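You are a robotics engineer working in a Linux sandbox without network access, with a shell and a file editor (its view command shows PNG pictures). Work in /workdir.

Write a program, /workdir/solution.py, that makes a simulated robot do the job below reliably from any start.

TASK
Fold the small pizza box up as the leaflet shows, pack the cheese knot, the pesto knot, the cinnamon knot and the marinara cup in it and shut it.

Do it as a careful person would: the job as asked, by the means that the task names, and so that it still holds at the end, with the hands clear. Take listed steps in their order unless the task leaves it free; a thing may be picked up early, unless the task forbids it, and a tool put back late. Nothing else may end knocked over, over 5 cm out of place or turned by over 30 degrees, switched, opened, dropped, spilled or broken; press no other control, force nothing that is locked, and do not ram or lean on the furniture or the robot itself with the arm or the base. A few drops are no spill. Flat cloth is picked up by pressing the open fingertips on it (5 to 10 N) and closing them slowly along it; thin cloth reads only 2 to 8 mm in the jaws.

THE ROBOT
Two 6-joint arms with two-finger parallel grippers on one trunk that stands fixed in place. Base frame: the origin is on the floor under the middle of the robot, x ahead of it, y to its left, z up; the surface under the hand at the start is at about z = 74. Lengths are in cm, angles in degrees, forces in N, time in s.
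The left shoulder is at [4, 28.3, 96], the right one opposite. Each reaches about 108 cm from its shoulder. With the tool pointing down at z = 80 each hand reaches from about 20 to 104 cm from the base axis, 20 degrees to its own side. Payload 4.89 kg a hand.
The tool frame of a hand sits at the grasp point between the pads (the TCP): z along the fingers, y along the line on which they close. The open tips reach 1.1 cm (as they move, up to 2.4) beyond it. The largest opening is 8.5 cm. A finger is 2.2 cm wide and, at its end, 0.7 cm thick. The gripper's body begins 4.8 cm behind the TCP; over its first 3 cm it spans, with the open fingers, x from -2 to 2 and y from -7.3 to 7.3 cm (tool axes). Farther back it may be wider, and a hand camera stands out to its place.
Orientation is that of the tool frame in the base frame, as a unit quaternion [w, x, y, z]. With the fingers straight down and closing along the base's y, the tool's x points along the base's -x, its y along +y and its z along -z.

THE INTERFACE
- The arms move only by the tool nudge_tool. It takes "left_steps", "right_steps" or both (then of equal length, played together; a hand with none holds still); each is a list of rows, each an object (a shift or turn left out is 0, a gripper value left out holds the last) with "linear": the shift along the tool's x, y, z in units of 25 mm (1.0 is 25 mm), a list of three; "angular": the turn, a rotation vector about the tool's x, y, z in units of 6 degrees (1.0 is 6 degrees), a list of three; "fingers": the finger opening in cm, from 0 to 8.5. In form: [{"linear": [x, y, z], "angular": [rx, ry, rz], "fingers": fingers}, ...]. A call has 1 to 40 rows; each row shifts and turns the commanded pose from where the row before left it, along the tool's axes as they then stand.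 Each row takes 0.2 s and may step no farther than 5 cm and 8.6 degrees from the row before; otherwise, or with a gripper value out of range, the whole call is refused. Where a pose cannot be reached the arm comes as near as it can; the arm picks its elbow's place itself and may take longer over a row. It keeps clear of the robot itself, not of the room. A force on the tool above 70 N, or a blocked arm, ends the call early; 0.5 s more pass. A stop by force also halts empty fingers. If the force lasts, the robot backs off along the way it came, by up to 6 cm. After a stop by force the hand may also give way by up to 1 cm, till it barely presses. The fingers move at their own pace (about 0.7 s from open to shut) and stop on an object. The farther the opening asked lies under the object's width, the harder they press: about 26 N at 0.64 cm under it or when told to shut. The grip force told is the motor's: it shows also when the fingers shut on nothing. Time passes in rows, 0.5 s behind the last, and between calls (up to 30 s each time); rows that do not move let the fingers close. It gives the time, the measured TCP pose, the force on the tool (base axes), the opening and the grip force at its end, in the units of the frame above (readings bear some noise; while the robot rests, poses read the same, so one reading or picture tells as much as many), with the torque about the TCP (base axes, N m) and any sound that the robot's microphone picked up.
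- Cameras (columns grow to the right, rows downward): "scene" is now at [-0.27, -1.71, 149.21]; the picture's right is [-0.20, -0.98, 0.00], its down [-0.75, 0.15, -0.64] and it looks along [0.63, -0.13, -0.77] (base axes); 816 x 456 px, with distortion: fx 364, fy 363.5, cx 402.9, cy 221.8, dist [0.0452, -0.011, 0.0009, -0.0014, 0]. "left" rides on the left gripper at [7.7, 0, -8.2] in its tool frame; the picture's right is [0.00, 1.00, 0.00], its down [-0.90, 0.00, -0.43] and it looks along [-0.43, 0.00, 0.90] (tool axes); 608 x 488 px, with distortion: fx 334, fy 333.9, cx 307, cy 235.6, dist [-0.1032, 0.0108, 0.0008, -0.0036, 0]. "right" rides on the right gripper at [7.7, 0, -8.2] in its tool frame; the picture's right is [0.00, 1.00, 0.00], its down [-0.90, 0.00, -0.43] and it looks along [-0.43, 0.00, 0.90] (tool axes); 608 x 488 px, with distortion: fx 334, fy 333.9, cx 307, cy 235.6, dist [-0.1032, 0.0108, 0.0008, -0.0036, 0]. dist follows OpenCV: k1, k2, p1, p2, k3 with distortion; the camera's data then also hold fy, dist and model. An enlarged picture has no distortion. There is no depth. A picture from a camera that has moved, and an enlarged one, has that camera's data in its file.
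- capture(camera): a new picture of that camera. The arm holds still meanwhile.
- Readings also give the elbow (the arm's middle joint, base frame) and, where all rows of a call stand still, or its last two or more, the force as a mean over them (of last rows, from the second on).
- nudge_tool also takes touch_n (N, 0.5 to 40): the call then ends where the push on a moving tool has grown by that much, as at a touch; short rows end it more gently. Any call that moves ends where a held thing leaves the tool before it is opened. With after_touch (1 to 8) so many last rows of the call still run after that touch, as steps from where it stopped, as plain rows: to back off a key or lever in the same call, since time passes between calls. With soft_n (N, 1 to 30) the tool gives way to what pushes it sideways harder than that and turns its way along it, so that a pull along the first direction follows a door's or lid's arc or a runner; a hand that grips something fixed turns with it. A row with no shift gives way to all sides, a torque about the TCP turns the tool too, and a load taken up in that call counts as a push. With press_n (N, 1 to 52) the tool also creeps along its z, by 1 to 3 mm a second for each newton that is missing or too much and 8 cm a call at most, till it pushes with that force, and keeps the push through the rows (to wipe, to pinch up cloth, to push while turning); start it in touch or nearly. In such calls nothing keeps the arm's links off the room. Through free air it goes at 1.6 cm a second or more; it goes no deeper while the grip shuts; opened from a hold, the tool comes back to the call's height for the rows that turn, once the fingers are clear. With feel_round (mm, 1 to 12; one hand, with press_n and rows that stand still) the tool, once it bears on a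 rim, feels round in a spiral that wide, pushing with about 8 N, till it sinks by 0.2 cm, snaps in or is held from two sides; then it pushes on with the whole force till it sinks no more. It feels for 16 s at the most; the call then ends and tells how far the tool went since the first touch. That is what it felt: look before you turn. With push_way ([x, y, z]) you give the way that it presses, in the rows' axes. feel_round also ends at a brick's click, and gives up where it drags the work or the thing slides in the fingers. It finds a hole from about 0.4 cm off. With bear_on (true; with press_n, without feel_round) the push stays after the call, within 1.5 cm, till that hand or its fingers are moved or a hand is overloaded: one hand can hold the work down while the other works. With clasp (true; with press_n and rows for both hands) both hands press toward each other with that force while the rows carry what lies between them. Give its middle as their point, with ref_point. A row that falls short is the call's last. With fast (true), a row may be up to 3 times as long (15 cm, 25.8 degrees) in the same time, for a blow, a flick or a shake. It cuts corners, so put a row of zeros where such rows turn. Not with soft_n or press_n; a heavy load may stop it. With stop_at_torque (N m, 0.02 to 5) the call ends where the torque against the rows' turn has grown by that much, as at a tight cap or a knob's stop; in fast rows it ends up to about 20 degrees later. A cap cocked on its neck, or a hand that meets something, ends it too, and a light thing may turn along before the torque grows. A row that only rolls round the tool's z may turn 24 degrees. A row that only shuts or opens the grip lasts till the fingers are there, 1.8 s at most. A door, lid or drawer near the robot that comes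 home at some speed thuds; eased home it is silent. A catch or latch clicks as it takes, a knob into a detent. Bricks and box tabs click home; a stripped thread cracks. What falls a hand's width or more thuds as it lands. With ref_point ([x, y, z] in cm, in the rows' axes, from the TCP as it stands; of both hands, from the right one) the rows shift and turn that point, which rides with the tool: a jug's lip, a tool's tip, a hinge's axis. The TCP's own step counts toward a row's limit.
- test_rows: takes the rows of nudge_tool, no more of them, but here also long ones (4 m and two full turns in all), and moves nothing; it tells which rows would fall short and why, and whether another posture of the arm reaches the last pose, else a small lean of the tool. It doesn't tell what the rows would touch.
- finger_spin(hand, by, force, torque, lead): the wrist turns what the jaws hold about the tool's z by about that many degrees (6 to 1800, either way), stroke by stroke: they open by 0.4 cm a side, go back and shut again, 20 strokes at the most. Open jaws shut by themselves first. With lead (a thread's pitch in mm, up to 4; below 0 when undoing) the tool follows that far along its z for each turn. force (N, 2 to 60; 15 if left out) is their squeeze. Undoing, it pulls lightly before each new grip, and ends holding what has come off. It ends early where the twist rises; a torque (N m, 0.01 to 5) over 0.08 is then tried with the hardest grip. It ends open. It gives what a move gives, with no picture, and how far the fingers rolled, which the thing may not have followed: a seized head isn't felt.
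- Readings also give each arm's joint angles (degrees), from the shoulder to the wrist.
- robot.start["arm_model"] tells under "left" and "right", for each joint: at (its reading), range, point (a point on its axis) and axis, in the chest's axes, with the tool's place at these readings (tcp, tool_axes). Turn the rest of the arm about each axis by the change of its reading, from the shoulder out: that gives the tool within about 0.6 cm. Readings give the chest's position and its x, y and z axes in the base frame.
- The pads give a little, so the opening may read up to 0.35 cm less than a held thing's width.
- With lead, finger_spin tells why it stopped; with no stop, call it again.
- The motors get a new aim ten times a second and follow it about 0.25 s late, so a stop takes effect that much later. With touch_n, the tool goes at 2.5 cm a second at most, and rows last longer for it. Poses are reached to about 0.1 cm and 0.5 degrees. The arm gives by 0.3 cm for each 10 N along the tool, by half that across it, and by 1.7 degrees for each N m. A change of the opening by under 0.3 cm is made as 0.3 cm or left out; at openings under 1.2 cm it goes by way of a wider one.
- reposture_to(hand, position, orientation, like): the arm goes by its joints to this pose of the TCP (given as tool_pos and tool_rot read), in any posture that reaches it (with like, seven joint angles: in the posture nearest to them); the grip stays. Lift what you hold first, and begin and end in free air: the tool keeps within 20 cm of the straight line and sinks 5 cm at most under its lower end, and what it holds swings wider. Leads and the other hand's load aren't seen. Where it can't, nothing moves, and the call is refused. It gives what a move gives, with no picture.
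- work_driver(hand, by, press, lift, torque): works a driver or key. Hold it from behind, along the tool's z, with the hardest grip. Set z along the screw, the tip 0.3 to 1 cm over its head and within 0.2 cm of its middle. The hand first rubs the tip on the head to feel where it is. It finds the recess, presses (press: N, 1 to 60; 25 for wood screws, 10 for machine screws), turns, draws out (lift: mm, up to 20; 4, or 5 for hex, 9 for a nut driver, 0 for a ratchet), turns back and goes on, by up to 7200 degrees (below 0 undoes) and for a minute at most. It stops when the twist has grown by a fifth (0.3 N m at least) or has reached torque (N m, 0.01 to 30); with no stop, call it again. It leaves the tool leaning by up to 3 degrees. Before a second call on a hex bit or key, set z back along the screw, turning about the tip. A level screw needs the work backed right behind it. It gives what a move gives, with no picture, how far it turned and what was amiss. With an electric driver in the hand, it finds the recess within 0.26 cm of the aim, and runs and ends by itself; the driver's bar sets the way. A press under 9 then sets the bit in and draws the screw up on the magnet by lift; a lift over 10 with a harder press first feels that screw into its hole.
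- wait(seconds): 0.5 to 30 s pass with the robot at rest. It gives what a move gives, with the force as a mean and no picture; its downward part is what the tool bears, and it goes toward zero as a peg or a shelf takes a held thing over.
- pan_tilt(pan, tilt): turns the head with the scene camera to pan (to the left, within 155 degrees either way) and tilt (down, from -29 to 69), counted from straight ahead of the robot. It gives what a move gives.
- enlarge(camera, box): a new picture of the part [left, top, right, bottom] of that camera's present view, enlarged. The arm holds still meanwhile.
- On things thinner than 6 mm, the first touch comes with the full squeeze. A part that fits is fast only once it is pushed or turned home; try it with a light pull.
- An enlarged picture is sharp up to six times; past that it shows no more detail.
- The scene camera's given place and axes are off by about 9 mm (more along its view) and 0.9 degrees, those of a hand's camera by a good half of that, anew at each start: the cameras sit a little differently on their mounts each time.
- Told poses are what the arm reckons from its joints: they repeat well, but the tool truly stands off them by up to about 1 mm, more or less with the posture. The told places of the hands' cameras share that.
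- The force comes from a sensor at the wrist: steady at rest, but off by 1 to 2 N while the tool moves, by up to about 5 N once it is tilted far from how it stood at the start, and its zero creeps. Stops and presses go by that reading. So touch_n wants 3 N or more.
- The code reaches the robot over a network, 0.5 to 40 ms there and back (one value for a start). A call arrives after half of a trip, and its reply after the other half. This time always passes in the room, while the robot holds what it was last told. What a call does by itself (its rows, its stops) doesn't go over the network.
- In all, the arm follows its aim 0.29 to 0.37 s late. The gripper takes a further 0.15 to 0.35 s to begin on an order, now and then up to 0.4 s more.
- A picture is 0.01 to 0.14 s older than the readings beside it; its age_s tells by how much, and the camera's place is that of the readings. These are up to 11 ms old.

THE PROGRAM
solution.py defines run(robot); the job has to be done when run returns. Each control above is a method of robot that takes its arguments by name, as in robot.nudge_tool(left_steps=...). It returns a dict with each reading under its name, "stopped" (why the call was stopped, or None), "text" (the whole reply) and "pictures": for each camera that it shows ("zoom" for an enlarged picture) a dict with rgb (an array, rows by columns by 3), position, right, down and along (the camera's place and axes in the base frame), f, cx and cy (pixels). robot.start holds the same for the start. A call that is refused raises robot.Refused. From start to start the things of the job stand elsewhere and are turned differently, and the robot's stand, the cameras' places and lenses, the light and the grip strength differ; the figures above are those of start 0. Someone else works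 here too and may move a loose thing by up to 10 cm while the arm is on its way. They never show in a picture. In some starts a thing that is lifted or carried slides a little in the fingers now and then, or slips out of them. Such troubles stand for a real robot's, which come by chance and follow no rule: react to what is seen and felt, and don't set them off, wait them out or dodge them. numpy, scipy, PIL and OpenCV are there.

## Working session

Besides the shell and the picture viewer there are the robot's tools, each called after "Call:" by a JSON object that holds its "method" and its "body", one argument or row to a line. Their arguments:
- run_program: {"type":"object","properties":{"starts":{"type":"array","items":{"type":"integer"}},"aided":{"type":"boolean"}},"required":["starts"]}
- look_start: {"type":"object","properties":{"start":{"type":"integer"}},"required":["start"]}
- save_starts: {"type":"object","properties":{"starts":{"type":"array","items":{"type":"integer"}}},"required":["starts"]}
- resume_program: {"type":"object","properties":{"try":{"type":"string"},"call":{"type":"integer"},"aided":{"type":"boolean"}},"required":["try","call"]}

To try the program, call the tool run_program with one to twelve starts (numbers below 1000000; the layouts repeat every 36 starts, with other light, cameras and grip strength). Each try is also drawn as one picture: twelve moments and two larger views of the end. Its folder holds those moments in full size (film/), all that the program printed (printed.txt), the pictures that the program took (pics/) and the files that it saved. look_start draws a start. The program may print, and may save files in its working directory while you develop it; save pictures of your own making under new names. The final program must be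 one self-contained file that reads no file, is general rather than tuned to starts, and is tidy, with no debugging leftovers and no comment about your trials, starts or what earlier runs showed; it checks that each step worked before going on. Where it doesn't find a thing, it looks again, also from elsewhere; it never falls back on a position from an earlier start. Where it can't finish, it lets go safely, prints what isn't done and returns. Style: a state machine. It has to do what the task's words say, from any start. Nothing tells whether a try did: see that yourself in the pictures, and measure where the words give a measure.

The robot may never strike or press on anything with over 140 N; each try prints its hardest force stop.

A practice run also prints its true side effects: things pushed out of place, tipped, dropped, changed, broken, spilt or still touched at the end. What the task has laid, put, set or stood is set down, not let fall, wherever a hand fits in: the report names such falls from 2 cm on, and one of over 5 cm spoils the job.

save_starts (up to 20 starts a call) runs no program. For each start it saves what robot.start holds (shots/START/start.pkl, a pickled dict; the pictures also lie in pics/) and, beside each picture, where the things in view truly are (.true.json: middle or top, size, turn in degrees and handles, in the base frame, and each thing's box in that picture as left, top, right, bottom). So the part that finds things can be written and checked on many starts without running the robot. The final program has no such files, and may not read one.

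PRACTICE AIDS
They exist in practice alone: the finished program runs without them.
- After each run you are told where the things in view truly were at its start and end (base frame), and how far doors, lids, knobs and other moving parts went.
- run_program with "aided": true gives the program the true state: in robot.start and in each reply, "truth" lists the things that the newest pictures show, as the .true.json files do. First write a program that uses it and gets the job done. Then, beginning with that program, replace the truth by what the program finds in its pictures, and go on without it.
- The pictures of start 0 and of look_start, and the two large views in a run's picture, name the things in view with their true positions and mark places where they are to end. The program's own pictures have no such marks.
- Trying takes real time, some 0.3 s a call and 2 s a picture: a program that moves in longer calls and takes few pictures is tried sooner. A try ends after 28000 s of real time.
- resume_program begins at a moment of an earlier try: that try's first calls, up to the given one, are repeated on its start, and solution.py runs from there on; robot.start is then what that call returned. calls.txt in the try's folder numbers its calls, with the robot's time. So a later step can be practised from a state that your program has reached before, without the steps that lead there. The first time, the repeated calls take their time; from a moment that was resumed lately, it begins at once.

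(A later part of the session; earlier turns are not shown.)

```bash
cd /workdir; cat src/g_job.py
```

```text
# ----------------------------------------------------------------------------------- the job

REST = {**dict.fromkeys(SIDES, 90), **dict.fromkeys(EARS + WINGS, 93), 'flap': 68}
LID = ('back wall', 'lid')


class Job(Sight):
    """The state machine: each state is a method that acts, checks and returns the next state."""
    TRIES, TROUBLES, SLIDES = 4, 14, 25

    def __init__(self, robot):
        super().__init__(robot)
        self.places, self.views, self.done, self.tries = {}, [], set(), Counter()
        self.groups, self.task = make_tasks(self.places), None
        self.skills = {**dict.fromkeys(SIDES + WINGS + ('flap',), self.fold_panel),
                       **dict.fromkeys(EARS, self.fold_ear), **dict.fromkeys(THINGS, self.pack),
                       'front': self.roll_front, 'lift': self.lift_lid, 'raise': self.raise_lid,
                       'shut': self.shut}

    def run(self):
        state = self.find_blank
        while state:
            try:
                state = state()
            except (Trouble, self.robot.Refused) as trouble:
                print(f'{state.__name__.replace("_", " ")}: {trouble}')
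                self.tries['trouble'] += 1
                state = (None if state == self.give_up else
                         self.give_up if self.tries['trouble'] > self.TROUBLES else self.recover)

    # ------------------------------------------------------------------------------- surveying

    def find_blank(self):
        """Look the table over for the flat blank, then set both cameras right by it."""
        self.room, self.box, self.views = Room(), Box(), []
        under = {hand: self.aim[hand].p * (1, 1, 0) + TABLE * UP for hand in HANDS}
        for ahead, aside in ((-8, 0), (25, 0), (-5, 35), (25, 35)):
            for hand in HANDS:
                self.views += self.view_of(under[hand] + (ahead, aside * ARMS[hand].side, 0), 52, [180], [hand])
            box, score = search_box(self.views, Box()) if ahead > 0 and self.views else (None, 0)
            if score > 0.45:
                break
        else:
            raise Trouble('the blank is not to be seen')
        close = []
        for hand in HANDS:
            for turns in ((0, 30, -30), (90, 270, 60, 240), (180, 150, 210)):
                close += self.view_of(box.world([0, 7, 0]), 42, box.pose[2] + A(turns), [hand])
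        learn_colours(close, box)
        self.box, share, _ = fit_box(close, box, slide=(3, 5), calibrate=True, reaches=(20, 14, 8, 5, 3, 3))
        if share < 0.7:
            raise Trouble('the blank does not show plainly')
        self.views += close
        return self.find_tray

    def find_tray(self):
        """Look closer at whatever may be the knots and the cup, then chart the table."""
        found = [find_things(view) for view in self.views]
        hints = [knot[0] for knots, _ in found for knot in knots] + [cup for _, cups in found for cup in cups]
        while hints:
            crowd = max(([hint for hint in hints if norm(hint - middle) < 13] for middle in hints), key=len)
            focus = A([*np.mean(crowd, 0), TABLE])
            for yaws in ((180, 150, 210), (90, 270, 120, 240)):
                for view in self.view_of(focus, 39, yaws):
                    self.places.update(name_things(*find_things(view)) or {})
                    if self.places:
                        self.room.chart(self.views + [view], self.box, tray_under(self.places))
                        return self.choose
            hints = [hint for hint in hints if norm(hint - focus[:2]) > 13]
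        raise Trouble('the knots and the cup are not to be seen')

    # -------------------------------------------------------------------------------- deciding

    def pending(self):
        """The groups of steps that are still to do."""
        groups = [[task for task in group if task.name not in self.done] for group in self.groups]
        return [group for group in groups if group]

    def choose(self):
        """Take up a next step that can be done where the box lies, or have the box moved."""
        if not self.pending():
            return None
        self.places.update({name: self.box.world([*slot, 0])[:2] for name, slot in zip(THINGS, SLOTS)
                            if name in self.done})
        group = self.pending()[0]
        margins = [task.margin(self.room, self.box) for task in group]
        if max(margins) < 0.7:
            return self.slide_box
        self.task = group[np.argmax(margins)]
        if self.tries[self.task.name] >= self.TRIES:
            return self.give_up
        return self.skills[self.task.name]

    def judge(self, worked):
        """Note how the present step came out."""
        self.tries[self.task.name] += 1
        if worked:
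            self.done.add(self.task.name)
        return self.choose

    def let_go(self):
        """Ease off, open the fingers a little and lift both hands."""
        for hand in sorted(HANDS, key=lambda hand: -self.tip(hand)[2]):
            self.settle(hand)
            if self.tip(hand)[2] < 25:
                self.stay(hand, min(8.5, self.read(hand, 'opening') + 2))
                self.rise(hand)

    def recover(self):
        self.let_go()
        if not self.places:
            return self.find_blank
        name = self.task.name if self.task else None
        self.inspect((name,) if name in BLANK else FRONT if name == 'front' and name not in self.done else
                     LID if name in ('lift', 'raise', 'shut') else ())
        return self.choose

    def give_up(self):
        print('Not done:', ', '.join(task.name for group in self.pending() for task in group))
        self.let_go()

    def slide_box(self):
        """Slide the box towards a pose where the next steps can be done, as far as one grip goes."""
        self.tries['slide'] += 1
        if self.tries['slide'] > self.SLIDES:
            return self.give_up
        groups = self.pending()
        demands = [lambda box: max(task.margin(self.room, box) for task in groups[0])]
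        demands += [partial(task.margin, self.room) for group in groups for task in group]
        pinching = max(self.box.folds[name] for name in SIDES) > 70
        path = Moves(self.room, self.box, pinching).best(self.box, demands)
        if path is None:
            raise Trouble('there is no place for the next step')
        hand, p, R = plan_slide(self.room, self.box, path)
        if hand is None:
            raise Trouble('no hand reaches the box')
        before, fingers = self.box, 3 * pinching
        self.travel({hand: Pose(p[0] - 10 * R[0, :, 2], R[0], fingers)}, sweep=ARMS[hand].balls(ARMS[hand].solve(p, R)[0], 3))
        self.locate(hand)
        grip = Pose(self.box.world(before.local(p[0])), self.box.axes @ before.axes.T @ R[0])
        if pinching:
            self.feel_along(hand, [shifted(grip, -5 * grip.R[:, 2]), grip])
            self.stay(hand, 0)
            self.go(hand, list(map(Pose, p[1:], R[1:])), step=1.5, turn=3, rest=1)
        else:
            self.land(hand, grip)
            self.stay(hand, **self.pressing(hand, 11))
            self.go(hand, [shifted(self.aim[hand], each - p[0]) for each in p[1:]], step=1.2, rest=1,
                    **self.pressing(hand, 11))
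        self.box = self.box.at(path[len(p) - 1])
        self.stay(hand, fingers)
        self.rise(hand)
        self.inspect()
        return self.choose

    # --------------------------------------------------------------------------------- folding

    def take_stance(self, force, fingers=0):
        """Bring both hands over their places and have one of them hold the box down."""
        _, worker, way, (tip, R) = self.task.stance(self.room, self.box)
        holder = OTHER[worker]
        self.travel({worker: self.at(*way[0], fingers), holder: self.at(hovering(tip, R), R, 0)})
        self.locate(*HANDS)
        self.land(holder, self.at(tip, R))
        self.stay(holder, rest=6, bear_on=True, **self.pressing(holder, force))
        self.locate(worker)
        return worker, way

    def stand_off(self, worker):
        self.rise(worker)
        self.rise(OTHER[worker])

    def peel(self, hand, R, crease, out, reach, force, lift, curl=()):
        """Lift the edge of a panel off the table by friction, until a fingertip can get under it.

        Gives the function that turns a distance from the crease and a height into a pose.
        """
        def at(out_by, height):
            return self.at(crease + out * (out_by + 1.1) + UP * (table + height), R)

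        table = 0
        self.feel_along(hand, [at(reach + 0.9, 9), at(reach + 0.9, 0.6)])
        self.stay(hand, rest=2)
        unloaded = self.read(hand, 'force')
        self.settle(hand)
        self.go(hand, [at(reach + 0.9, -0.3)], step=0.4, rest=1)
        table, push = self.tip(hand)[2], force / 22 - 0.3
        self.go(hand, [at(reach + 0.4, 0)])
        for _ in range(4):
            self.go(hand, [at(reach - push, 0)], step=0.4, rest=2)
            missing = force - (self.read(hand, 'force') - unloaded) @ self.box.axes @ out
            if abs(missing) < 2.5:
                break
            push += np.clip(missing / 22, -0.5, 0.5)
        else:
            raise Trouble('the edge is not felt where it should be')
        heights = np.cumsum(np.minimum(0.08 * 1.18 ** np.arange(40), 0.45))
        heights = heights[heights < reach * sin(lift)]
        self.go(hand, [at(np.sqrt(reach ** 2 - height ** 2) - push, height) for height in heights], step=1)
        if curl:
            self.go(hand, [at(*curl)], step=0.3, rest=3)
        self.go(hand, [at(reach + 0.6, curl[1] if curl else heights[-1]), at(reach + 0.6, 0.15)], step=1.5)
        return at

    def overfold(self):
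        """How far to bend the present panel so that it springs back to where it should rest."""
        name = self.task.name
        short = REST[name] - self.box.folds[name] if self.box.folds[name] > 40 else 0
        return OVERFOLD[name] + np.clip(short / 0.62, 0, 6 + 20 * (name == 'flap'))

    def judge_fold(self, focus):
        name = self.task.name
        self.box = self.box.folded({name: REST[name]})
        self.inspect((name,), focus)
        return self.judge(self.box.folds[name] > REST[name] - 7 - 3 * self.tries[name])

    def fold_panel(self):
        """Fold up a side, a wing or the flap, past upright so that it stays standing."""
        name, top = self.task.name, self.overfold()
        panel, reach = BLANK[name], width(name)
        hand, way = self.take_stance(45)
        R, out, along = way[0][1], heading(panel.out), heading(panel.out + 90)
        crease = panel.hinge * (1, 1, 0)
        if self.box.folds[name] < 25:
            at = self.peel(hand, R, crease, out, reach, 22, 36)
            table = at(0, 0).p[2] - TIP - TABLE
            self.go(hand, [at(reach - 0.6, 0.1)], step=1)
        else:
            table = 0
            self.feel_along(hand, [self.at(way[1][0] + UP, R)])
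        path = [self.at(tip + table * UP, R) for tip in over_path(name, top, (way[-1][0] - crease) @ along)]
        self.go(hand, path, step=1, rest=20)
        self.go(hand, path[:-14:-3] + [shifted(path[-13], self.box.axes @ (2 * out + UP))], step=1.5)
        self.stand_off(hand)
        return self.judge_fold((0, 0) if name in SIDES else (0, 22))

    def fold_ear(self):
        """Sweep an ear round its crease, past square so that it stays turned in."""
        top = self.overfold()
        hand, way = self.take_stance(20)
        path = [self.at(tip, way[0][1]) for tip in ear_path(self.task.name, way[0][1], top)]
        self.feel_along(hand, [shifted(path[0], 6 * UP), path[0]])
        self.go(hand, path, step=2, rest=14)
        self.go(hand, path[:6:-2], step=2)
        self.stand_off(hand)
        return self.judge_fold((0, 0))

    def roll_front(self):
        """Raise the front wall, roll its inner wall over the ears and press the tabs home."""
        hand, way = self.take_stance(35)
        first, then = way[0][1], way[-1][1]
        self.peel(hand, first, A([0, -9.65, 0]), -Y, 10.5, 12, 20, curl=(7.7, 4.5))
        self.go(hand, [self.at(tip, first) for tip in front_path()], step=1.3)
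        self.go(hand, [self.at((0, -5.6, 5.7), then)], turn=8)

        def astride(y, z, opening):
            return self.at((0, y - opening / 2, z), then, opening)

        self.go(hand, [astride(-5.9, 5.7, opening) for opening in (1.3, 2.3, 3.3, 4.3, 5.2)], rest=3)
        self.go(hand, [astride(-5.9, 4.3, 5.2)], step=0.5)
        for y, z, opening in ((-5.9, 4.0, 4.2), (-6.2, 3.0, 3.7), (-7.0, 2.6, 2.9)):
            self.go(hand, [astride(y, z, opening)], rest=2)
        self.rise(OTHER[hand])
        self.park(OTHER[hand], [self.at(*pose) for pose in way[-3:]])
        for lean, y, z, squeeze in ((8, -7.0, 2.3, 0), (16, -6.9, 1.8, 0), (24, -6.9, 1.3, 0), (30, -7.0, 1.05, 0),
                                    (30, -7.7, 1.05, 0.7), (30, -8.4, 1.05, 0.7), (30, -9.3, 1.05, 0.7)):
            tip, tilt, opening = wall_pinch(lean, y, z)
            self.go(hand, [self.at(tip, tilt @ then, max(0, opening - squeeze))], turn=3, rest=4 if squeeze else 2)
        self.stay(hand, 5)
        self.go(hand, [self.at((0, -9.15, 6.5), then)], step=1)
        self.rise(hand)
        self.box = self.box.folded(dict.fromkeys(FRONT, 90))
        self.stay(hand, 0)
        self.locate(hand)
        self.go(hand, [self.at((0, -9.15, 6.5), then)])
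        self.go(hand, [self.at((0, -9.15, 4.1), then)], step=0.5, rest=2)
        self.go(hand, [self.at((0, -9.25, 6.5), then)])
        self.stay(hand, 3)
        self.feel_along(hand, [self.at((0, -9.25, 3), then)])
        self.stay(hand, 0, rest=4)
        thickness = self.read(hand, 'opening')
        self.stay(hand, 3)
        self.rise(hand)
        self.inspect(FRONT, (0, 0))
        locked = 0.6 < thickness < 1.4 and abs(self.box.folds['front wall'] - 90) < 10
        if locked:
            self.box, self.locked = self.box.folded(WALLED), tuple(WALLED)
        return self.judge(locked)

    def swing(self):
        """How far the lid's edge stands up from the table, as an angle about the back wall's foot."""
        _, y, z = lid_point(*(self.box.folds[name] for name in LID))
        return azimuth((y - 9.65, z))

    def lift_lid(self):
        """Lift the lid by its flap so that its creases give and it stays off the table."""
        hand, way = self.take_stance(20, fingers=4.5)
        yaw, (tip, R) = azimuth(way[0][1][:, 0]), way[1]
        self.feel_along(hand, [self.at(tip + (0, 0.7, 6), R), self.at(tip + (0, 0.7, 0), R)])
        self.go(hand, [self.at(tip, R, 0)], rest=4)
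        path = [self.at(*flap_grip(swing, yaw)) for swing in range(5, 70, 5)]
        self.go(hand, path, rest=3)
        self.go(hand, path[:3:-1])
        self.stay(hand, 4)
        self.go(hand, [shifted(path[4], -5 * path[4].R[:, 2])])
        self.box = self.box.folded({'back wall': 15, 'lid': 5})
        self.stand_off(hand)
        self.inspect(LID, (0, 16))
        return self.judge(self.swing() > 6)

    def swing_up(self, hand):
        """Get a fingertip under the lid's edge and swing the lid upright."""
        self.feel_along(hand, [self.at(BEHIND_LID + 14 * UP, down(90)), self.at(BEHIND_LID, down(90))])
        self.go(hand, [self.at(lid_arc(swing), down(90)) for swing in (9, 14, 20, 26, 32, 40, 50, 60, 70, 80, 90)],
                step=1.5)

    def raise_lid(self):
        """Stand the back wall up against the ears; the lid then leans back, open."""
        hand, _ = self.take_stance(20)
        self.swing_up(hand)
        self.go(hand, [self.at((0, y, z), BACK_PUSH) for y, z in ((13.9, 18), (13.4, 10), (12.6, 6), (10.6, 4.5))],
                step=1.5, rest=5)
        self.go(hand, [self.at((0, y, z), BACK_PUSH) for y, z in ((14, 5), (24, 12), (28, 26))], step=2)
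        self.box = self.box.folded({'back wall': 30, 'lid': 5})
        self.stand_off(hand)
        self.inspect(LID, (0, 12))
        return self.judge(self.swing() > 12)

    def shut(self):
        """Swing the lid over, tuck its flap in behind the front wall and press it home."""
        hand, _ = self.take_stance(10)
        tucker = OTHER[hand]

        def push(*swings):
            return [self.at(*lid_push(swing)) for swing in swings]

        def tuck(y, z):
            return self.at(A([0, y, z]) + 1.1 * TUCK[:, 0], TUCK)

        self.swing_up(hand)
        self.go(hand, push(100, 110, 120, 128), step=1)
        self.go(tucker, [tuck(-8.6, 7.5), tuck(-12.3, 8)], rest=1)
        self.settle(tucker)
        self.go(hand, push(135, 140, 145, 150, 155, 160, 164), step=1)
        self.go(tucker, [tuck(-7.6, 8)], step=0.7, rest=1)
        self.go_together({hand: push(166, 168, 170, 172),
                          tucker: [tuck(-7.6 - 0.15 * k, 8 - 0.38 * k) for k in (1, 2, 3, 4)]})
        self.go(tucker, [tuck(-11, 7), tuck(-16, 14)])
        self.go(hand, push(180, 185), step=0.4, rest=4, touch_n=25)
        self.go(hand, push(165), step=0.5)
        self.box = self.box.folded({'back wall': 90, 'lid': 90, 'flap': 90})
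        self.rise(hand, 20)
        self.rise(tucker, 20)
        self.inspect(LID, (0, 0))
        return self.judge(self.swing() > 160)

    # --------------------------------------------------------------------------------- packing

    def spot(self, view):
        """Note where a view shows the things to be; tells if the one to pack is among them."""
        knots, cups = find_things(view)
        sought = self.task.name
        names, middles = (THINGS[3:], cups) if sought == THINGS[3] else (THINGS[:3], [knot[0] for knot in knots])
        if middles:
            gaps = norm(A([self.places[name] for name in names])[:, None] - A(middles))
            for row, column in zip(*linear_sum_assignment(np.minimum(gaps, 30) ** 2)):
                if names[row] == sought and gaps[row, column] < 25:
                    self.places[sought] = middles[column]
                    return True
        return False

    def seek(self):
        """Look for the thing to pack from above its last place."""
        focus = A([*self.places[self.task.name], TABLE])
        for yaws, distance in (((180, 150, 210, 120, 240), 32), ((90, 270, 60, 300), 42), ((0, 30, 330), 42)):
            if any(map(self.spot, self.view_of(focus, distance, yaws))):
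                return
        raise Trouble(f'the {self.task.name} is not to be seen')

    def floor_under(self, place):
        """The height of what a thing stands on: the box's base, the tray or the table."""
        point = A([*place, TABLE])
        return CARD if abs(self.box.local(point)).max() < 9 else 0.4 * (self.room.lookup(point)[2] < -1)

    def close_softly(self, hand):
        """Narrow the fingers bit by bit, each time from wider open, until they just hold."""
        for opening in np.arange(5.2, 3.3, -0.15):
            pose = self.aim[hand]
            self.go(hand, [pose._replace(fingers=fingers) for fingers in (opening + 0.5, opening)], rest=3)
            if self.read(hand, 'grasp_force') > 2.2:
                return
        raise Trouble('there is nothing between the fingers')

    def carries(self, hand):
        """Whether the thing is still between the fingers, by their force or else by a look."""
        if self.read(hand, 'grasp_force') > 0.8:
            return True
        view, pose = self.picture(hand), self.pose(hand)
        points = pose.p + A([(x, y, 0.8) for x in (0, 1) for y in (-1, 0, 1)]) @ pose.R.T
        return doughy(view.read(view.colour, view.project(points))[:, :2] - view.camera.table).mean() > 0.5

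    def carry(self, hand, path):
        """Take the held thing along a path and lower it at the end; tells if it got there."""
        for first in [0, *range(1, len(path) - 1, 8)]:
            leg = path[first:min(first + 8, len(path) - 1)] if first else path[:1]
            self.go(hand, leg, step=2, rest=2)
            if not self.carries(hand):
                self.places[self.task.name] = leg[len(leg) // 2].p[:2]
                return False
        if self.go(hand, [shifted(path[-1], 1.5 * UP)], step=1, touch_n=6) and self.tip(hand)[2] > 3:
            raise Trouble('the thing meets something on its way down')
        self.go(hand, path[-1:], step=0.4, rest=1, touch_n=5)
        self.places[self.task.name] = path[-1].p[:2]
        return True

    def pack(self):
        """Take the next thing gently, carry it low into the box and set it down in its slot."""
        name, slot = self.task.name, self.task.slot
        _, hand, first, then = self.task.reach(self.room, self.box)
        expected, target = self.places[name], self.box.world([*slot, CARD + 2.7])
        line = np.linspace([*expected, TABLE + 9], target, 6)
        sweep = ARMS[hand].solve(line, A([down(yaw) for yaw in np.linspace(first, then, 6)]))[0]
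        self.travel({hand: Pose(A([*expected, TABLE + 13]), down(first), 7)}, sweep=ARMS[hand].balls(sweep, 7))
        if not self.spot(self.picture(hand)):
            self.seek()
            return self.choose
        place = self.places[name]
        if norm(place - expected) > 1.5:
            return self.choose
        grip = Pose(A([*place, TABLE + self.floor_under(place) + 2.65]), down(first))
        self.feel_along(hand, [shifted(grip, 7 * UP), grip])
        self.close_softly(hand)
        path = carry_path(self.box, place, target[:2]) + 2.65 * UP
        path = list(map(Pose, path, map(down, np.linspace(first, then, len(path)))))
        try:
            self.carry(hand, path + [Pose(target, down(then))])
        except Trouble:
            reached = norm(A([pose.p for pose in path]) - self.pose(hand).p).argmin()
            self.carry(hand, path[reached::-1] + [grip])
        self.stay(hand, self.read(hand, 'opening') + 1.3)
        self.rise(hand)
        if not any(map(self.spot, self.inspect(focus=(0, 0)))):
            self.seek()
        return self.judge(norm(self.box.local(A([*self.places[name], TABLE]))[:2] - slot) < 1.5)


def run(robot):
    Job(robot).run()
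```

```bash
cd /workdir; cat dev/z_dev.py dev/mk.py dev/lg.sh dev/ld.py; cat runs/041_start30/log.txt | cut -c1-260
```

```text
# ======================================================= development hook (not in the final program)
import pickle, time, base64, zlib, builtins, traceback
np.set_printoptions(precision=2, suppress=True, linewidth=200)
_log = open('log.txt', 'w')
def L(*a): _log.write(' '.join(str(x) for x in a) + '\n'); _log.flush()
def print(*a): L('!!', *a)
def short(n): return ''.join(w[0] for w in n.split()).upper() if ' ' in n else n.upper()
class Spy:
    def __init__(s, robot):
        s.r, s.start, s.Refused, s.n, s.T, s.clock, s.lastmove = robot, robot.start, robot.Refused, 0, {}, 0, 0
        s.take(robot.start)
    def take(s, r):
        s.seen = set()
        for t in r.get('truth') or []:
            n = t['name'].replace('small pizza box ', '').replace('lid wing', 'wing').replace('lid flap', 'flap')
            s.T[n] = t; s.seen.add(n)
        if 'clock' in r: s.clock, s.lastmove = r['clock'], s.n
        return r
    def __getattr__(s, name):
        def call(**k):
            s.n += 1; r = s.take(getattr(s.r, name)(**k))
            if name != 'capture':
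                extra = [l[:150] for l in r['text'].split('\n') if not l.startswith(('left_', 'right_', 'chest', 'head pan', 'clock', 'left joints', 'right joints', 'stops so far'))]
                J = s.job
                for h in HANDS:
                    if h + '_steps' in k:
                        L(f"  [{s.n}] t={s.clock} {h[0]} n{len(k[h+'_steps'])} tip {J.box.local(A(r[h+'_tool_pos'])+Rotation.from_quat(np.roll(r[h+'_tool_rot'],-1)).as_matrix()[:,2]*TIP)} F {A(r[h+'_force'])@J.box.axes} op {r[h+'_opening']} gf {r[h+'_grasp_force']}", *extra, '|', s.state())
            return r
        return call
    def box(s):
        if 'small pizza box' not in s.T: return None
        b = s.T['small pizza box']
        return Box([*b['centre'][:2], b['yaw']], {n: s.T[n]['now'] for n in BLANK if n in s.T and 'now' in s.T[n]})
    def state(s):
        b = s.box()
        if b is None: return ''
        return f"{b.pose} " + ' '.join(f"{short(n)}={b.folds[n]:.0f}" for n in BLANK if n in s.seen and abs(b.folds[n]) > 1.5)
DATA = []
def compare(self, tag, names=()):
    t = self.robot.box()
    if t is None: L(f' ~ {tag}', self.box.pose, ' '.join(f"{short(n)} {self.box.folds[n]:.0f}" for n in names)); return
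    L(f' ~ [{self.robot.n}] {tag} err', np.r_[t.local(self.box.origin)[:2], wrap(self.box.pose[2] - t.pose[2])], ' '.join(f"{short(n)} {self.box.folds[n]:.0f}/{t.folds[n]:.0f}" for n in names))
def cheat(self, names):
    t = self.robot.box()
    if OVERRIDE and t is not None:
        self.box = self.box.folded({n: t.folds[n] for n in BLANK if n not in self.locked})
        if OVERRIDE > 1 or norm((self.box.pose - t.pose)[:2]) > 0.7: self.box = self.box.at(t.pose)
_picture, _locate, _inspect, _choose, _judge = Sight.picture, Sight.locate, Sight.inspect, Job.choose, Job.judge
def picture(self, hand):
    v = _picture(self, hand); t = self.robot.box()
    DATA.append(dict(n=self.robot.n, hand=hand, other=self.shape(OTHER[hand]), tag=getattr(self, 'tag', None), task=self.task and self.task.name, prior=(self.box.pose, self.box.folds), locked=self.locked,
                     truth=t and (t.pose, t.folds), seen=set(self.robot.seen), things={n: self.robot.T[n]['centre'] for n in THINGS if n in self.robot.T}, camera=dict(vars(self.cameras[hand]))))
    return v
def looked(original, tag):
    def wrapper(self, *a, **k):
        names = (a[0] if a else ()) if tag == 'inspect' else ()
        self.tag = (tag, names, self.robot.n); out = []
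        try:
            out = original(self, *a, **k)
        except Trouble as e:
            L(' ~ FAILED', tag, e)
            if not OVERRIDE or 'free way' in str(e) or 'short' in str(e): raise
            self.box = self.box.at(self.robot.box().pose)
        finally:
            self.tag = None
        compare(self, tag, names); cheat(self, names)
        return out
    return wrapper
def choose(self):
    if self.views: self.views = []; compare(self, 'survey'); L(' things', {short(n): p - self.robot.T[n]['centre'][:2] if n in self.robot.T else p for n, p in self.places.items()})
    state = dict(maps=np.round(self.room.maps * 4).clip(-127, 127).astype(np.int8), box=(self.box.pose, self.box.folds), cameras={h: vars(c) for h, c in self.cameras.items()}, places=self.places, done=self.done, locked=self.locked)
    pickle.dump(state, open(f'state{self.robot.lastmove}.pkl', 'wb')); pickle.dump(DATA, open('looks.pkl', 'wb'))
    t0 = time.time(); nxt = _choose(self)
    if nxt: L(f'== [{self.robot.lastmove}] t={self.robot.clock} {nxt.__name__} {self.task.name if nxt.__name__ not in ("slide_box", "give_up") else ""} box {self.box.pose}')
    if nxt and STOP and self.task and self.task.name == STOP: return None
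    return nxt
def judge(self, worked):
    L(' ~ judge', self.task.name, 'ok' if worked else 'NOT OK'); return _judge(self, worked)
Sight.picture, Sight.locate, Sight.inspect, Job.choose, Job.judge = picture, looked(_locate, 'locate'), looked(_inspect, 'inspect'), choose, judge
def run(robot):
    spy = Spy(robot); job = spy.job = Job(spy); t0 = time.process_time()
    if RESUME:
        s = pickle.loads(zlib.decompress(base64.b64decode(RESUME)))
        job.room.maps = s['maps'].astype(np.float32) / 4; job.box = Box(*s['box']); job.places.update(s['places']); job.done, job.locked = s['done'], s['locked']
        for h in HANDS: vars(job.cameras[h]).update(s['cameras'][h])
        job.find_blank = job.choose
    try:
        job.run()
    except Exception:
        L(traceback.format_exc()); raise
    finally:
        pickle.dump(DATA, open('looks.pkl', 'wb')); L(f'== END t={spy.clock} calls {spy.n} cpu {time.process_time() - t0:.0f}', spy.state())
#!/usr/bin/env python3
# usage: mk.py [final] [o=1] [stop=name] [resume=runs/040_start0/state123.pkl]
import sys,glob,base64,zlib,py_compile
a=dict(x.split('=',1) if '=' in x else (x,1) for x in sys.argv[1:])
s=''.join(open(f).read() for f in sorted(glob.glob('/workdir/src/[a-y]_*.py')))
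if 'final' not in a:
    r=base64.b64encode(zlib.compress(open(a['resume'],'rb').read(),9)).decode() if 'resume' in a else ''
    s+=f"\n\nOVERRIDE={a.get('o',0)}\nSTOP={a.get('stop')!r}\nRESUME={r!r}\n"+open('/workdir/dev/z_dev.py').read()+(open(a['extra']).read() if 'extra' in a else '')
open('/workdir/solution.py','w').write(s); py_compile.compile('/workdir/solution.py',doraise=True); print('ok',len(s))
#!/bin/bash
# summary of logs: lg.sh 041 [pattern]
for d in /workdir/runs/$1*; do echo "#### $d"; grep -E "${2:-^==|^!!|^ ~|^ things|Error|^Traceback|File}" $d/log.txt | sed -E 's/ +/ /g; s/\[ /[/g' | cut -c1-${3:-170}; done
import glob,pickle,json,time,sys,os
from PIL import Image
for f in sorted(glob.glob('/workdir/src/[a-y]_*.py')): exec(compile(open(f).read(),f,'exec'))
np.set_printoptions(precision=2,suppress=True,linewidth=200)
def truth(s):
    T={}
    for c in ['scene','left','right']:
        for t in json.load(open(f'/workdir/shots/{s}/pics/000_{c}.true.json'))['things']: T[t['name']]=t
    return T
def start(s): return pickle.load(open(f'/workdir/shots/{s}/start.pkl','rb'))
def tpose(T): b=T['small pizza box']; return A([*b['centre'][:2],b['yaw']])
def overlay(rgb,view,box,k=2):
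    im=cv2.resize(rgb,None,fx=k,fy=k,interpolation=cv2.INTER_CUBIC); e=Edges(box,view)
    for p,r in zip(e.pixels,e.rim): cv2.circle(im,(int(round((p[0]+.5)*k-.5)),int(round((p[1]+.5)*k-.5))),1,(255,0,0) if r else (0,0,255),-1)
    return im
def sheet(tiles,n,name='m'):
    tiles=list(tiles); tiles+=[tiles[0]*0]*(-len(tiles)%n)
    Image.fromarray(np.vstack([np.hstack(tiles[i:i+n]) for i in range(0,len(tiles),n)])).save(f'/workdir/pics/{name}.png')
  [1] t=1.8 l n5 tip [51.59 -8.71 39.59] F [-1.2 -0.3 -0.6] op 8.52 gf 0.2 | [  44.9  -64.5 -171. ] 
  [3] t=3.5 r n5 tip [ 36.06 -46.16  39.62] F [ 0.6 -0.1 -1.5] op 8.52 gf 0.0 | [  44.9  -64.5 -171. ] 
  [5] t=5.5 l n6 tip [71.01  0.49 37.63] F [ 0.3  0.2 -0.6] op 8.52 gf 0.1 | [  44.9  -64.5 -171. ] 
  [7] t=8.1 r n9 tip [ 69.11 -46.12  39.64] F [ 0.1 -0.2 -1.2] op 8.52 gf 0.1 | [  44.9  -64.5 -171. ] 
  [9] t=10.6 r n6 tip [ 67.9  -29.98  47.64] F [-0.1  0.2  0. ] op 8.52 gf 0.0 | [  44.9  -64.5 -171. ] 
  [10] t=15.0 l n19 tip [ 42.77 -48.02  32.2 ] F [-0.1  0.5 -1. ] op 8.52 gf 0.2 | [  44.9  -64.5 -171. ] 
  [12] t=18.4 l n13 tip [ 40.24 -51.91  34.46] F [ 0.7  0.9 -1. ] op 8.52 gf 0.1 | [  44.9  -64.5 -171. ] 
  [14] t=22.1 l n15 tip [48.16  5.03 35.51] F [-0.1 -0.1  0.5] op 8.52 gf 0.0 | [  44.9  -64.5 -171. ] 
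  [15] t=24.2 r n7 tip [ 44.04 -27.94  47.6 ] F [0.3 0.1 0.2] op 8.52 gf 0.1 | [  44.9  -64.5 -171. ] 
  [16] t=32.8 l n40 tip [ 25.1  -32.94  41.34] F [ 0.6  1.2 -0.5] op 8.52 gf 0.1 | [  44.9  -64.5 -171. ] 
  [17] t=34.6 l n6 tip [ 34.44 -49.83  31.51] F [1.5 1.1 0. ] op 8.52 gf 0.0 | [  44.9  -64.5 -171. ] 
  [19] t=40.5 l n22 tip [-13.34 -68.28  35.54] F [ 0.18 -0.13 -0.3 ] op 8.52 gf 0.1 | [  44.9  -64.5 -171. ] 
  [20] t=42.3 r n6 tip [ -9.96 -47.    31.62] F [ 0.08 -0.82 -1.6 ] op 8.52 gf 0.0 | [  44.9  -64.5 -171. ] 
 ~ [21] survey err [-0.12  0.04 -0.38] 
 things {'CK': array([ 0.57, -0.3 ]), 'PK': array([ 0.28, -0.26]), 'MC': array([ 0.39, -0.29])}
== [20] t=42.3 slide_box  box [  45.02  -64.52 -171.38]
  [22] t=48.5 r n24 tip [ 0.19  5.97 10.3 ] F [-0.55 -0.32 -0.1 ] op 0.0 gf 29.6 | [  44.9  -64.5 -171. ] 
 ~ [23] locate err [-0.09 -0.3   0.56] 
  [24] t=52.8 r n3 tip [0.01 6.02 1.51] F [ 0.18 -0.13 -0.2 ] op 0.0 gf 29.7 | [  44.9  -64.5 -171. ] 
  [25] t=54.6 r n8 tip [0.01 6.02 0.34] F [ 0.31 -0.56  0.9 ] op 0.0 gf 30.5 stopped in row 6 (right hand): the force on the tool changed by as much as was asked; the commanded pose now lies on the row's line, as far along as t | [  44.9  -64.5 -171. ] 
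  [26] t=56.0 r n4 tip [0.01 6.02 0.32] F [ 1.43 -2.37 10.5 ] op 0.0 gf 30.8 | [  44.9  -64.5 -171. ] 
  [27] t=58.7 r n10 tip [-1.39 -2.64  0.31] F [ 1.49  4.62 11.6 ] op 0.0 gf 31.0 | [  44.9  -56.9 -170. ] 
  [28] t=60.1 r n4 tip [0.02 5.89 0.3 ] F [ 0.99  4.5  11.6 ] op 0.0 gf 30.9 | [  44.9  -56.9 -170. ] 
  [29] t=61.9 r n6 tip [-0.01  5.58 11.91] F [-0.17 -0.48 -0.1 ] op 0.0 gf 30.1 | [  44.9  -56.8 -170. ] 
  [30] t=63.6 r n5 tip [ 4.18  6.93 25.56] F [ 0.35 -0.36  1.7 ] op 8.52 gf 0.1 | [  44.9  -56.8 -170. ] 
  [32] t=67.3 r n13 tip [ 0.02 11.23 33.6 ] F [0.62 0.11 1.  ] op 8.52 gf 0.2 | [  44.9  -56.8 -170. ] 
 ~ FAILED inspect the box is not to be seen
 ~ [33] inspect err [0. 0. 0.] 
== [32] t=67.3 fold_panel right side box [  44.9  -56.8 -170. ]
  [34] t=71.4 l n14 tip [ -2.46 -12.79  12.08] F [-0.81 -0.57 -0.9 ] op 0.0 gf 23.6 | [  44.9  -56.8 -170. ] 
  [35] t=74.7 r n13 tip [16.24  0.05 12.08] F [-0.42  0.48 -0.4 ] op 0.0 gf 33.1 | [  44.9  -56.8 -170. ] 
 ~ [37] locate err [-0.17  0.42 -0.51] 
  [38] t=81.3 l n5 tip [-2.5  -3.12  2.23] F [-0.53 -0.72 -1.  ] op 0.0 gf 23.2 | [  44.9  -56.8 -170. ] 
  [39] t=83.2 l n8 tip [-2.56 -3.06  1.03] F [-0.9  -0.56 -0.3 ] op 0.0 gf 30.5 stopped in row 7 (left hand): the force on the tool changed by as much as was asked; the commanded pose now lies on the row's line, as far along as th | [  44.9  -56.8 -170. ] 
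  [40] t=85.2 l n7 tip [-2.6  -3.06  0.97] F [  3.31 -15.36  44.1 ] op 0.0 gf 31.2 | [  44.9  -56.8 -170. ] 
 ~ [41] locate err [-0.25  0.45 -0.07] 
  [42] t=91.4 r n5 tip [16.27  0.08  0.56] F [-0.3   0.05 -0.1 ] op 0.0 gf 32.7 | [  44.9  -56.9 -170. ] 
  [43] t=92.6 r n3 tip [16.27  0.07  0.58] F [-0.15  0.33  0.3 ] op 0.0 gf 33.3 | [  44.9  -56.9 -170. ] 
  [44] t=94.0 r n4 tip [16.23 -0.06  0.02] F [ 2.08 -0.87 10.3 ] op 0.0 gf 32.8 | [  44.9  -56.9 -170. ] 
  [45] t=94.9 r n1 tip [15.72 -0.04  0.04] F [ 0.6  -0.61  2.6 ] op 0.0 gf 33.1 | [  44.9  -56.9 -170. ] 
  [46] t=96.5 r n5 tip [15.14  0.11  0.05] F [19.82  4.75  0.5 ] op 0.0 gf 30.5 | [  45.3  -56.9 -170. ] 
  [47] t=99.5 r n12 tip [13.77 -0.03  2.78] F [-0.18  0.13 -0.2 ] op 0.0 gf 32.7 | [  45.4  -56.9 -170. ] RS=2
  [48] t=101.0 r n4 tip [15.86 -0.1   0.19] F [ 0.12  0.08 -0.4 ] op 0.0 gf 33.0 | [  45.4  -56.9 -170. ] RS=2
  [49] t=102.0 r n2 tip [15.14  0.02  0.17] F [16.08  2.56  0.4 ] op 0.0 gf 31.1 | [  45.4  -56.9 -170. ] 
  [50] t=110.6 r n40 tip [ 6.39 -0.07  1.25] F [ 0.02  0.1  -0.3 ] op 0.0 gf 32.9 | [  45.4  -56.9 -170. ] RS=5
  [51] t=112.5 r n6 tip [ 6.39 -0.07  1.25] F [-0.16  0.23 -0.6 ] op 0.0 gf 32.7 | [  45.4  -56.9 -170. ] RS=5
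  [52] t=114.5 r n7 tip [12.18 -0.04  5.1 ] F [-0.32  0.46 -0.7 ] op 0.0 gf 32.3 | [  45.4  -56.9 -170. ] RS=5
  [53] t=116.1 r n5 tip [12.28 -0.1  12.12] F [-0.21  0.54 -0.4 ] op 0.0 gf 33.4 | [  45.4  -56.9 -170. ] RS=5
  [54] t=118.3 l n8 tip [ -2.52 -13.79   9.68] F [-0.6 -0.5 -1.2] op 0.0 gf 23.4 | [  44.6  -54.9 -170. ] RS=5
  [55] t=121.9 l n14 tip [-13.47 -60.84  35.62] F [0.07 0.39 0.1 ] op 0.0 gf 23.3 | [  44.6  -54.9 -170. ] RS=5
  [56] t=124.7 r n7 tip [-4.17 -0.02 25.72] F [ 0.   0.  -1.8] op 8.52 gf 0.1 | [  44.6  -54.9 -170. ] RS=5
 ~ [57] inspect err [-0.07  0.05  0.86] RS 52/5
 ~ judge right side NOT OK
== [56] t=124.7 fold_panel right side box [  44.68  -54.94 -169.14]
  [58] t=128.4 l n14 tip [ -2.39 -13.08  11.78] F [-0.96 -0.73 -0.7 ] op 0.0 gf 23.6 | [  44.6  -54.9 -170. ] RS=5
  [59] t=130.5 r n7 tip [16.27 -0.03 12.02] F [-0.55  0.31 -0.5 ] op 0.0 gf 32.7 | [  44.6  -54.9 -170. ] RS=5
 ~ [61] locate err [-0.17  0.37 -0.07] 
  [62] t=137.0 l n5 tip [-2.42 -2.98  2.3 ] F [-0.98 -0.95 -0.7 ] op 0.0 gf 23.6 | [  44.6  -54.9 -170. ] RS=5
  [63] t=139.0 l n8 tip [-2.46 -2.95  1.05] F [-1.02 -0.63 -0.2 ] op 0.0 gf 31.0 stopped in row 7 (left hand): the force on the tool changed by as much as was asked; the commanded pose now lies on the row's line, as far along as th | [  44.6  -54.9 -170. ] RS=
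  [64] t=141.0 l n7 tip [-2.44 -2.94  1.  ] F [  3.39 -11.36  44.4 ] op 0.0 gf 30.5 | [  44.6  -54.9 -170. ] RS=5
 ~ [65] locate err [-0.21  0.39  0.72] 
  [66] t=147.2 r n5 tip [16.21 -0.02  0.55] F [-0.42  0.49  0.1 ] op 0.0 gf 33.4 | [  44.6  -54.9 -170. ] RS=5
  [67] t=148.4 r n3 tip [16.21 -0.01  0.55] F [-0.15  0.84 -0.1 ] op 0.0 gf 32.5 | [  44.6  -54.9 -170. ] RS=5
  [68] t=149.8 r n4 tip [16.15  0.07  0.18] F [-1.08  2.34  2.2 ] op 0.0 gf 32.4 stopped in row 4 (right hand): the force on the tool passed its limit at 70 N (the readings are from after the stop); the commanded pose is now the me | [  44.7  -55.  -170. ] RS=
!! fold panel: stopped in row 4 (right hand): the force on the tool passed its limit at 70 N (the readings are from after the stop); the commanded pose is now the measured one
  [69] t=152.2 l n4 tip [-2.57 -2.81  1.1 ] F [-0.5  -1.03 -0.6 ] op 1.99 gf 0.1 | [  44.6  -55.2 -170. ] RS=5
  [70] t=154.2 l n7 tip [ -2.65 -13.39  11.89] F [-0.78 -0.36 -1.6 ] op 1.99 gf 0.2 | [  44.6  -55.2 -170. ] RS=5
  [71] t=157.7 r n4 tip [16.24 -0.07  0.08] F [-0.34  0.37  0.2 ] op 1.99 gf 0.1 | [  44.6  -55.2 -170. ] RS=5
  [72] t=159.5 r n6 tip [16.21 -0.13 12.01] F [ 0.23  0.16 -0.8 ] op 1.99 gf 0.0 | [  44.6  -55.2 -170. ] RS=5
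  [73] t=161.9 r n8 tip [-4.2   7.13 25.64] F [ 0.17  0.37 -1.5 ] op 8.52 gf 0.0 | [  44.6  -55.2 -170. ] RS=5
 ~ [74] inspect err [-0.04  0.02  0.91] RS 53/5
== [73] t=161.9 fold_panel right side box [  44.65  -55.21 -169.09]
  [75] t=163.3 l n2 tip [ -2.5  -12.95  12.05] F [-0.8  -0.97 -0.7 ] op 0.0 gf 32.7 | [  44.6  -55.2 -170. ] RS=5
  [76] t=165.5 r n8 tip [16.26  0.01 12.  ] F [-0.46  0.8  -0.1 ] op 0.0 gf 31.8 | [  44.6  -55.2 -170. ] RS=5
 ~ [78] locate err [-0.17  0.28  0.05] 
  [79] t=172.1 l n5 tip [-2.47 -3.05  2.17] F [-0.6 -0.5 -0.7] op 0.0 gf 33.3 | [  44.6  -55.2 -170. ] RS=5
  [80] t=174.0 l n8 tip [-2.54 -2.99  1.06] F [-0.93 -0.65  0.1 ] op 0.0 gf 30.8 stopped in row 7 (left hand): the force on the tool changed by as much as was asked; the commanded pose now lies on the row's line, as far along as th | [  44.6  -55.2 -170. ] RS=
  [81] t=176.0 l n7 tip [-2.54 -2.98  0.99] F [  2.57 -14.17  43.7 ] op 0.0 gf 30.8 | [  44.6  -55.2 -170. ] RS=5
 ~ [82] locate err [-0.24  0.41  0.81] 
  [83] t=182.2 r n5 tip [16.31 -0.01  0.65] F [0. 0. 0.] op 0.0 gf 32.2 | [  44.6  -55.2 -170. ] RS=5
  [84] t=183.4 r n3 tip [16.27 -0.01  0.62] F [-0.    0.51  0.1 ] op 0.0 gf 32.8 | [  44.7  -55.2 -170. ] RS=5
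  [85] t=184.9 r n4 tip [16.21  0.01  0.03] F [ 0.74 -1.97 11.  ] op 0.0 gf 32.5 | [  44.7  -55.3 -170. ] RS=5
  [86] t=185.7 r n1 tip [15.7   0.01  0.06] F [-0.36  0.78 -0.1 ] op 0.0 gf 32.4 | [  44.7  -55.3 -170. ] RS=5
  [87] t=187.3 r n5 tip [15.21  0.15  0.04] F [19.85  3.74  1.1 ] op 0.0 gf 31.4 | [  45.   -55.3 -169. ] RS=5
  [88] t=190.3 r n12 tip [14.12  0.16  2.83] F [12.89  3.55  3.3 ] op 0.0 gf 31.5 | [  45.   -55.3 -169. ] RS=39
  [89] t=191.8 r n4 tip [15.92 -0.04  0.13] F [-0.04  0.31  0.4 ] op 0.0 gf 32.4 | [  45.   -55.3 -169. ] RS=15
  [90] t=192.8 r n2 tip [15.03  0.01  0.18] F [12.61  0.44  3.  ] op 0.0 gf 30.3 | [  45.   -55.3 -169. ] RS=15
  [91] t=201.4 r n40 tip [6.53 0.01 1.65] F [ 5.62 -1.48 11.9 ] op 0.0 gf 30.7 | [  45.   -55.3 -169. ] RS=159 RFE=-73 RBE=-72
  [92] t=203.2 r n6 tip [6.53 0.01 1.65] F [ 5.21 -0.99 11.5 ] op 0.0 gf 31.2 | [  45.   -55.3 -169. ] RS=159 RFE=-73 RBE=-73
  [93] t=205.3 r n7 tip [12.27 -0.01  5.06] F [-0.3   0.57 -0.3 ] op 0.0 gf 32.4 | [  45.   -55.3 -169. ] RS=91 RFE=-39 RBE=-39
  [94] t=206.9 r n5 tip [12.31 -0.01 12.13] F [ 0.14  0.18 -0.4 ] op 0.0 gf 32.7 | [  45.   -55.3 -169. ] RS=91 RFE=-39 RBE=-39
  [95] t=209.1 l n8 tip [ -2.57 -13.78   9.73] F [-0.74 -0.67 -1.5 ] op 0.0 gf 33.1 | [  44.3  -53.3 -169. ] RS=91 RFE=-39 RBE=-39
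  [96] t=212.7 l n14 tip [-14.42 -58.96  35.64] F [-0.2   0.55  0.1 ] op 0.0 gf 33.4 | [  44.3  -53.3 -169. ] RS=91 RFE=-39 RBE=-39
  [97] t=215.5 r n7 tip [-4.12 -0.01 25.59] F [-0.43 -0.12 -2.  ] op 8.52 gf 0.1 | [  44.3  -53.3 -169. ] RS=91 RFE=-39 RBE=-39
 ~ [98] inspect err [-0.08  0.03  0.58] RS 98/91
 ~ judge right side ok
== [97] t=215.5 fold_panel left side box [  44.38  -53.32 -168.42]
== END t=215.5 calls 98 cpu 6 [  44.3  -53.3 -169. ] RS=91 RFE=-39 RBE=-39
```

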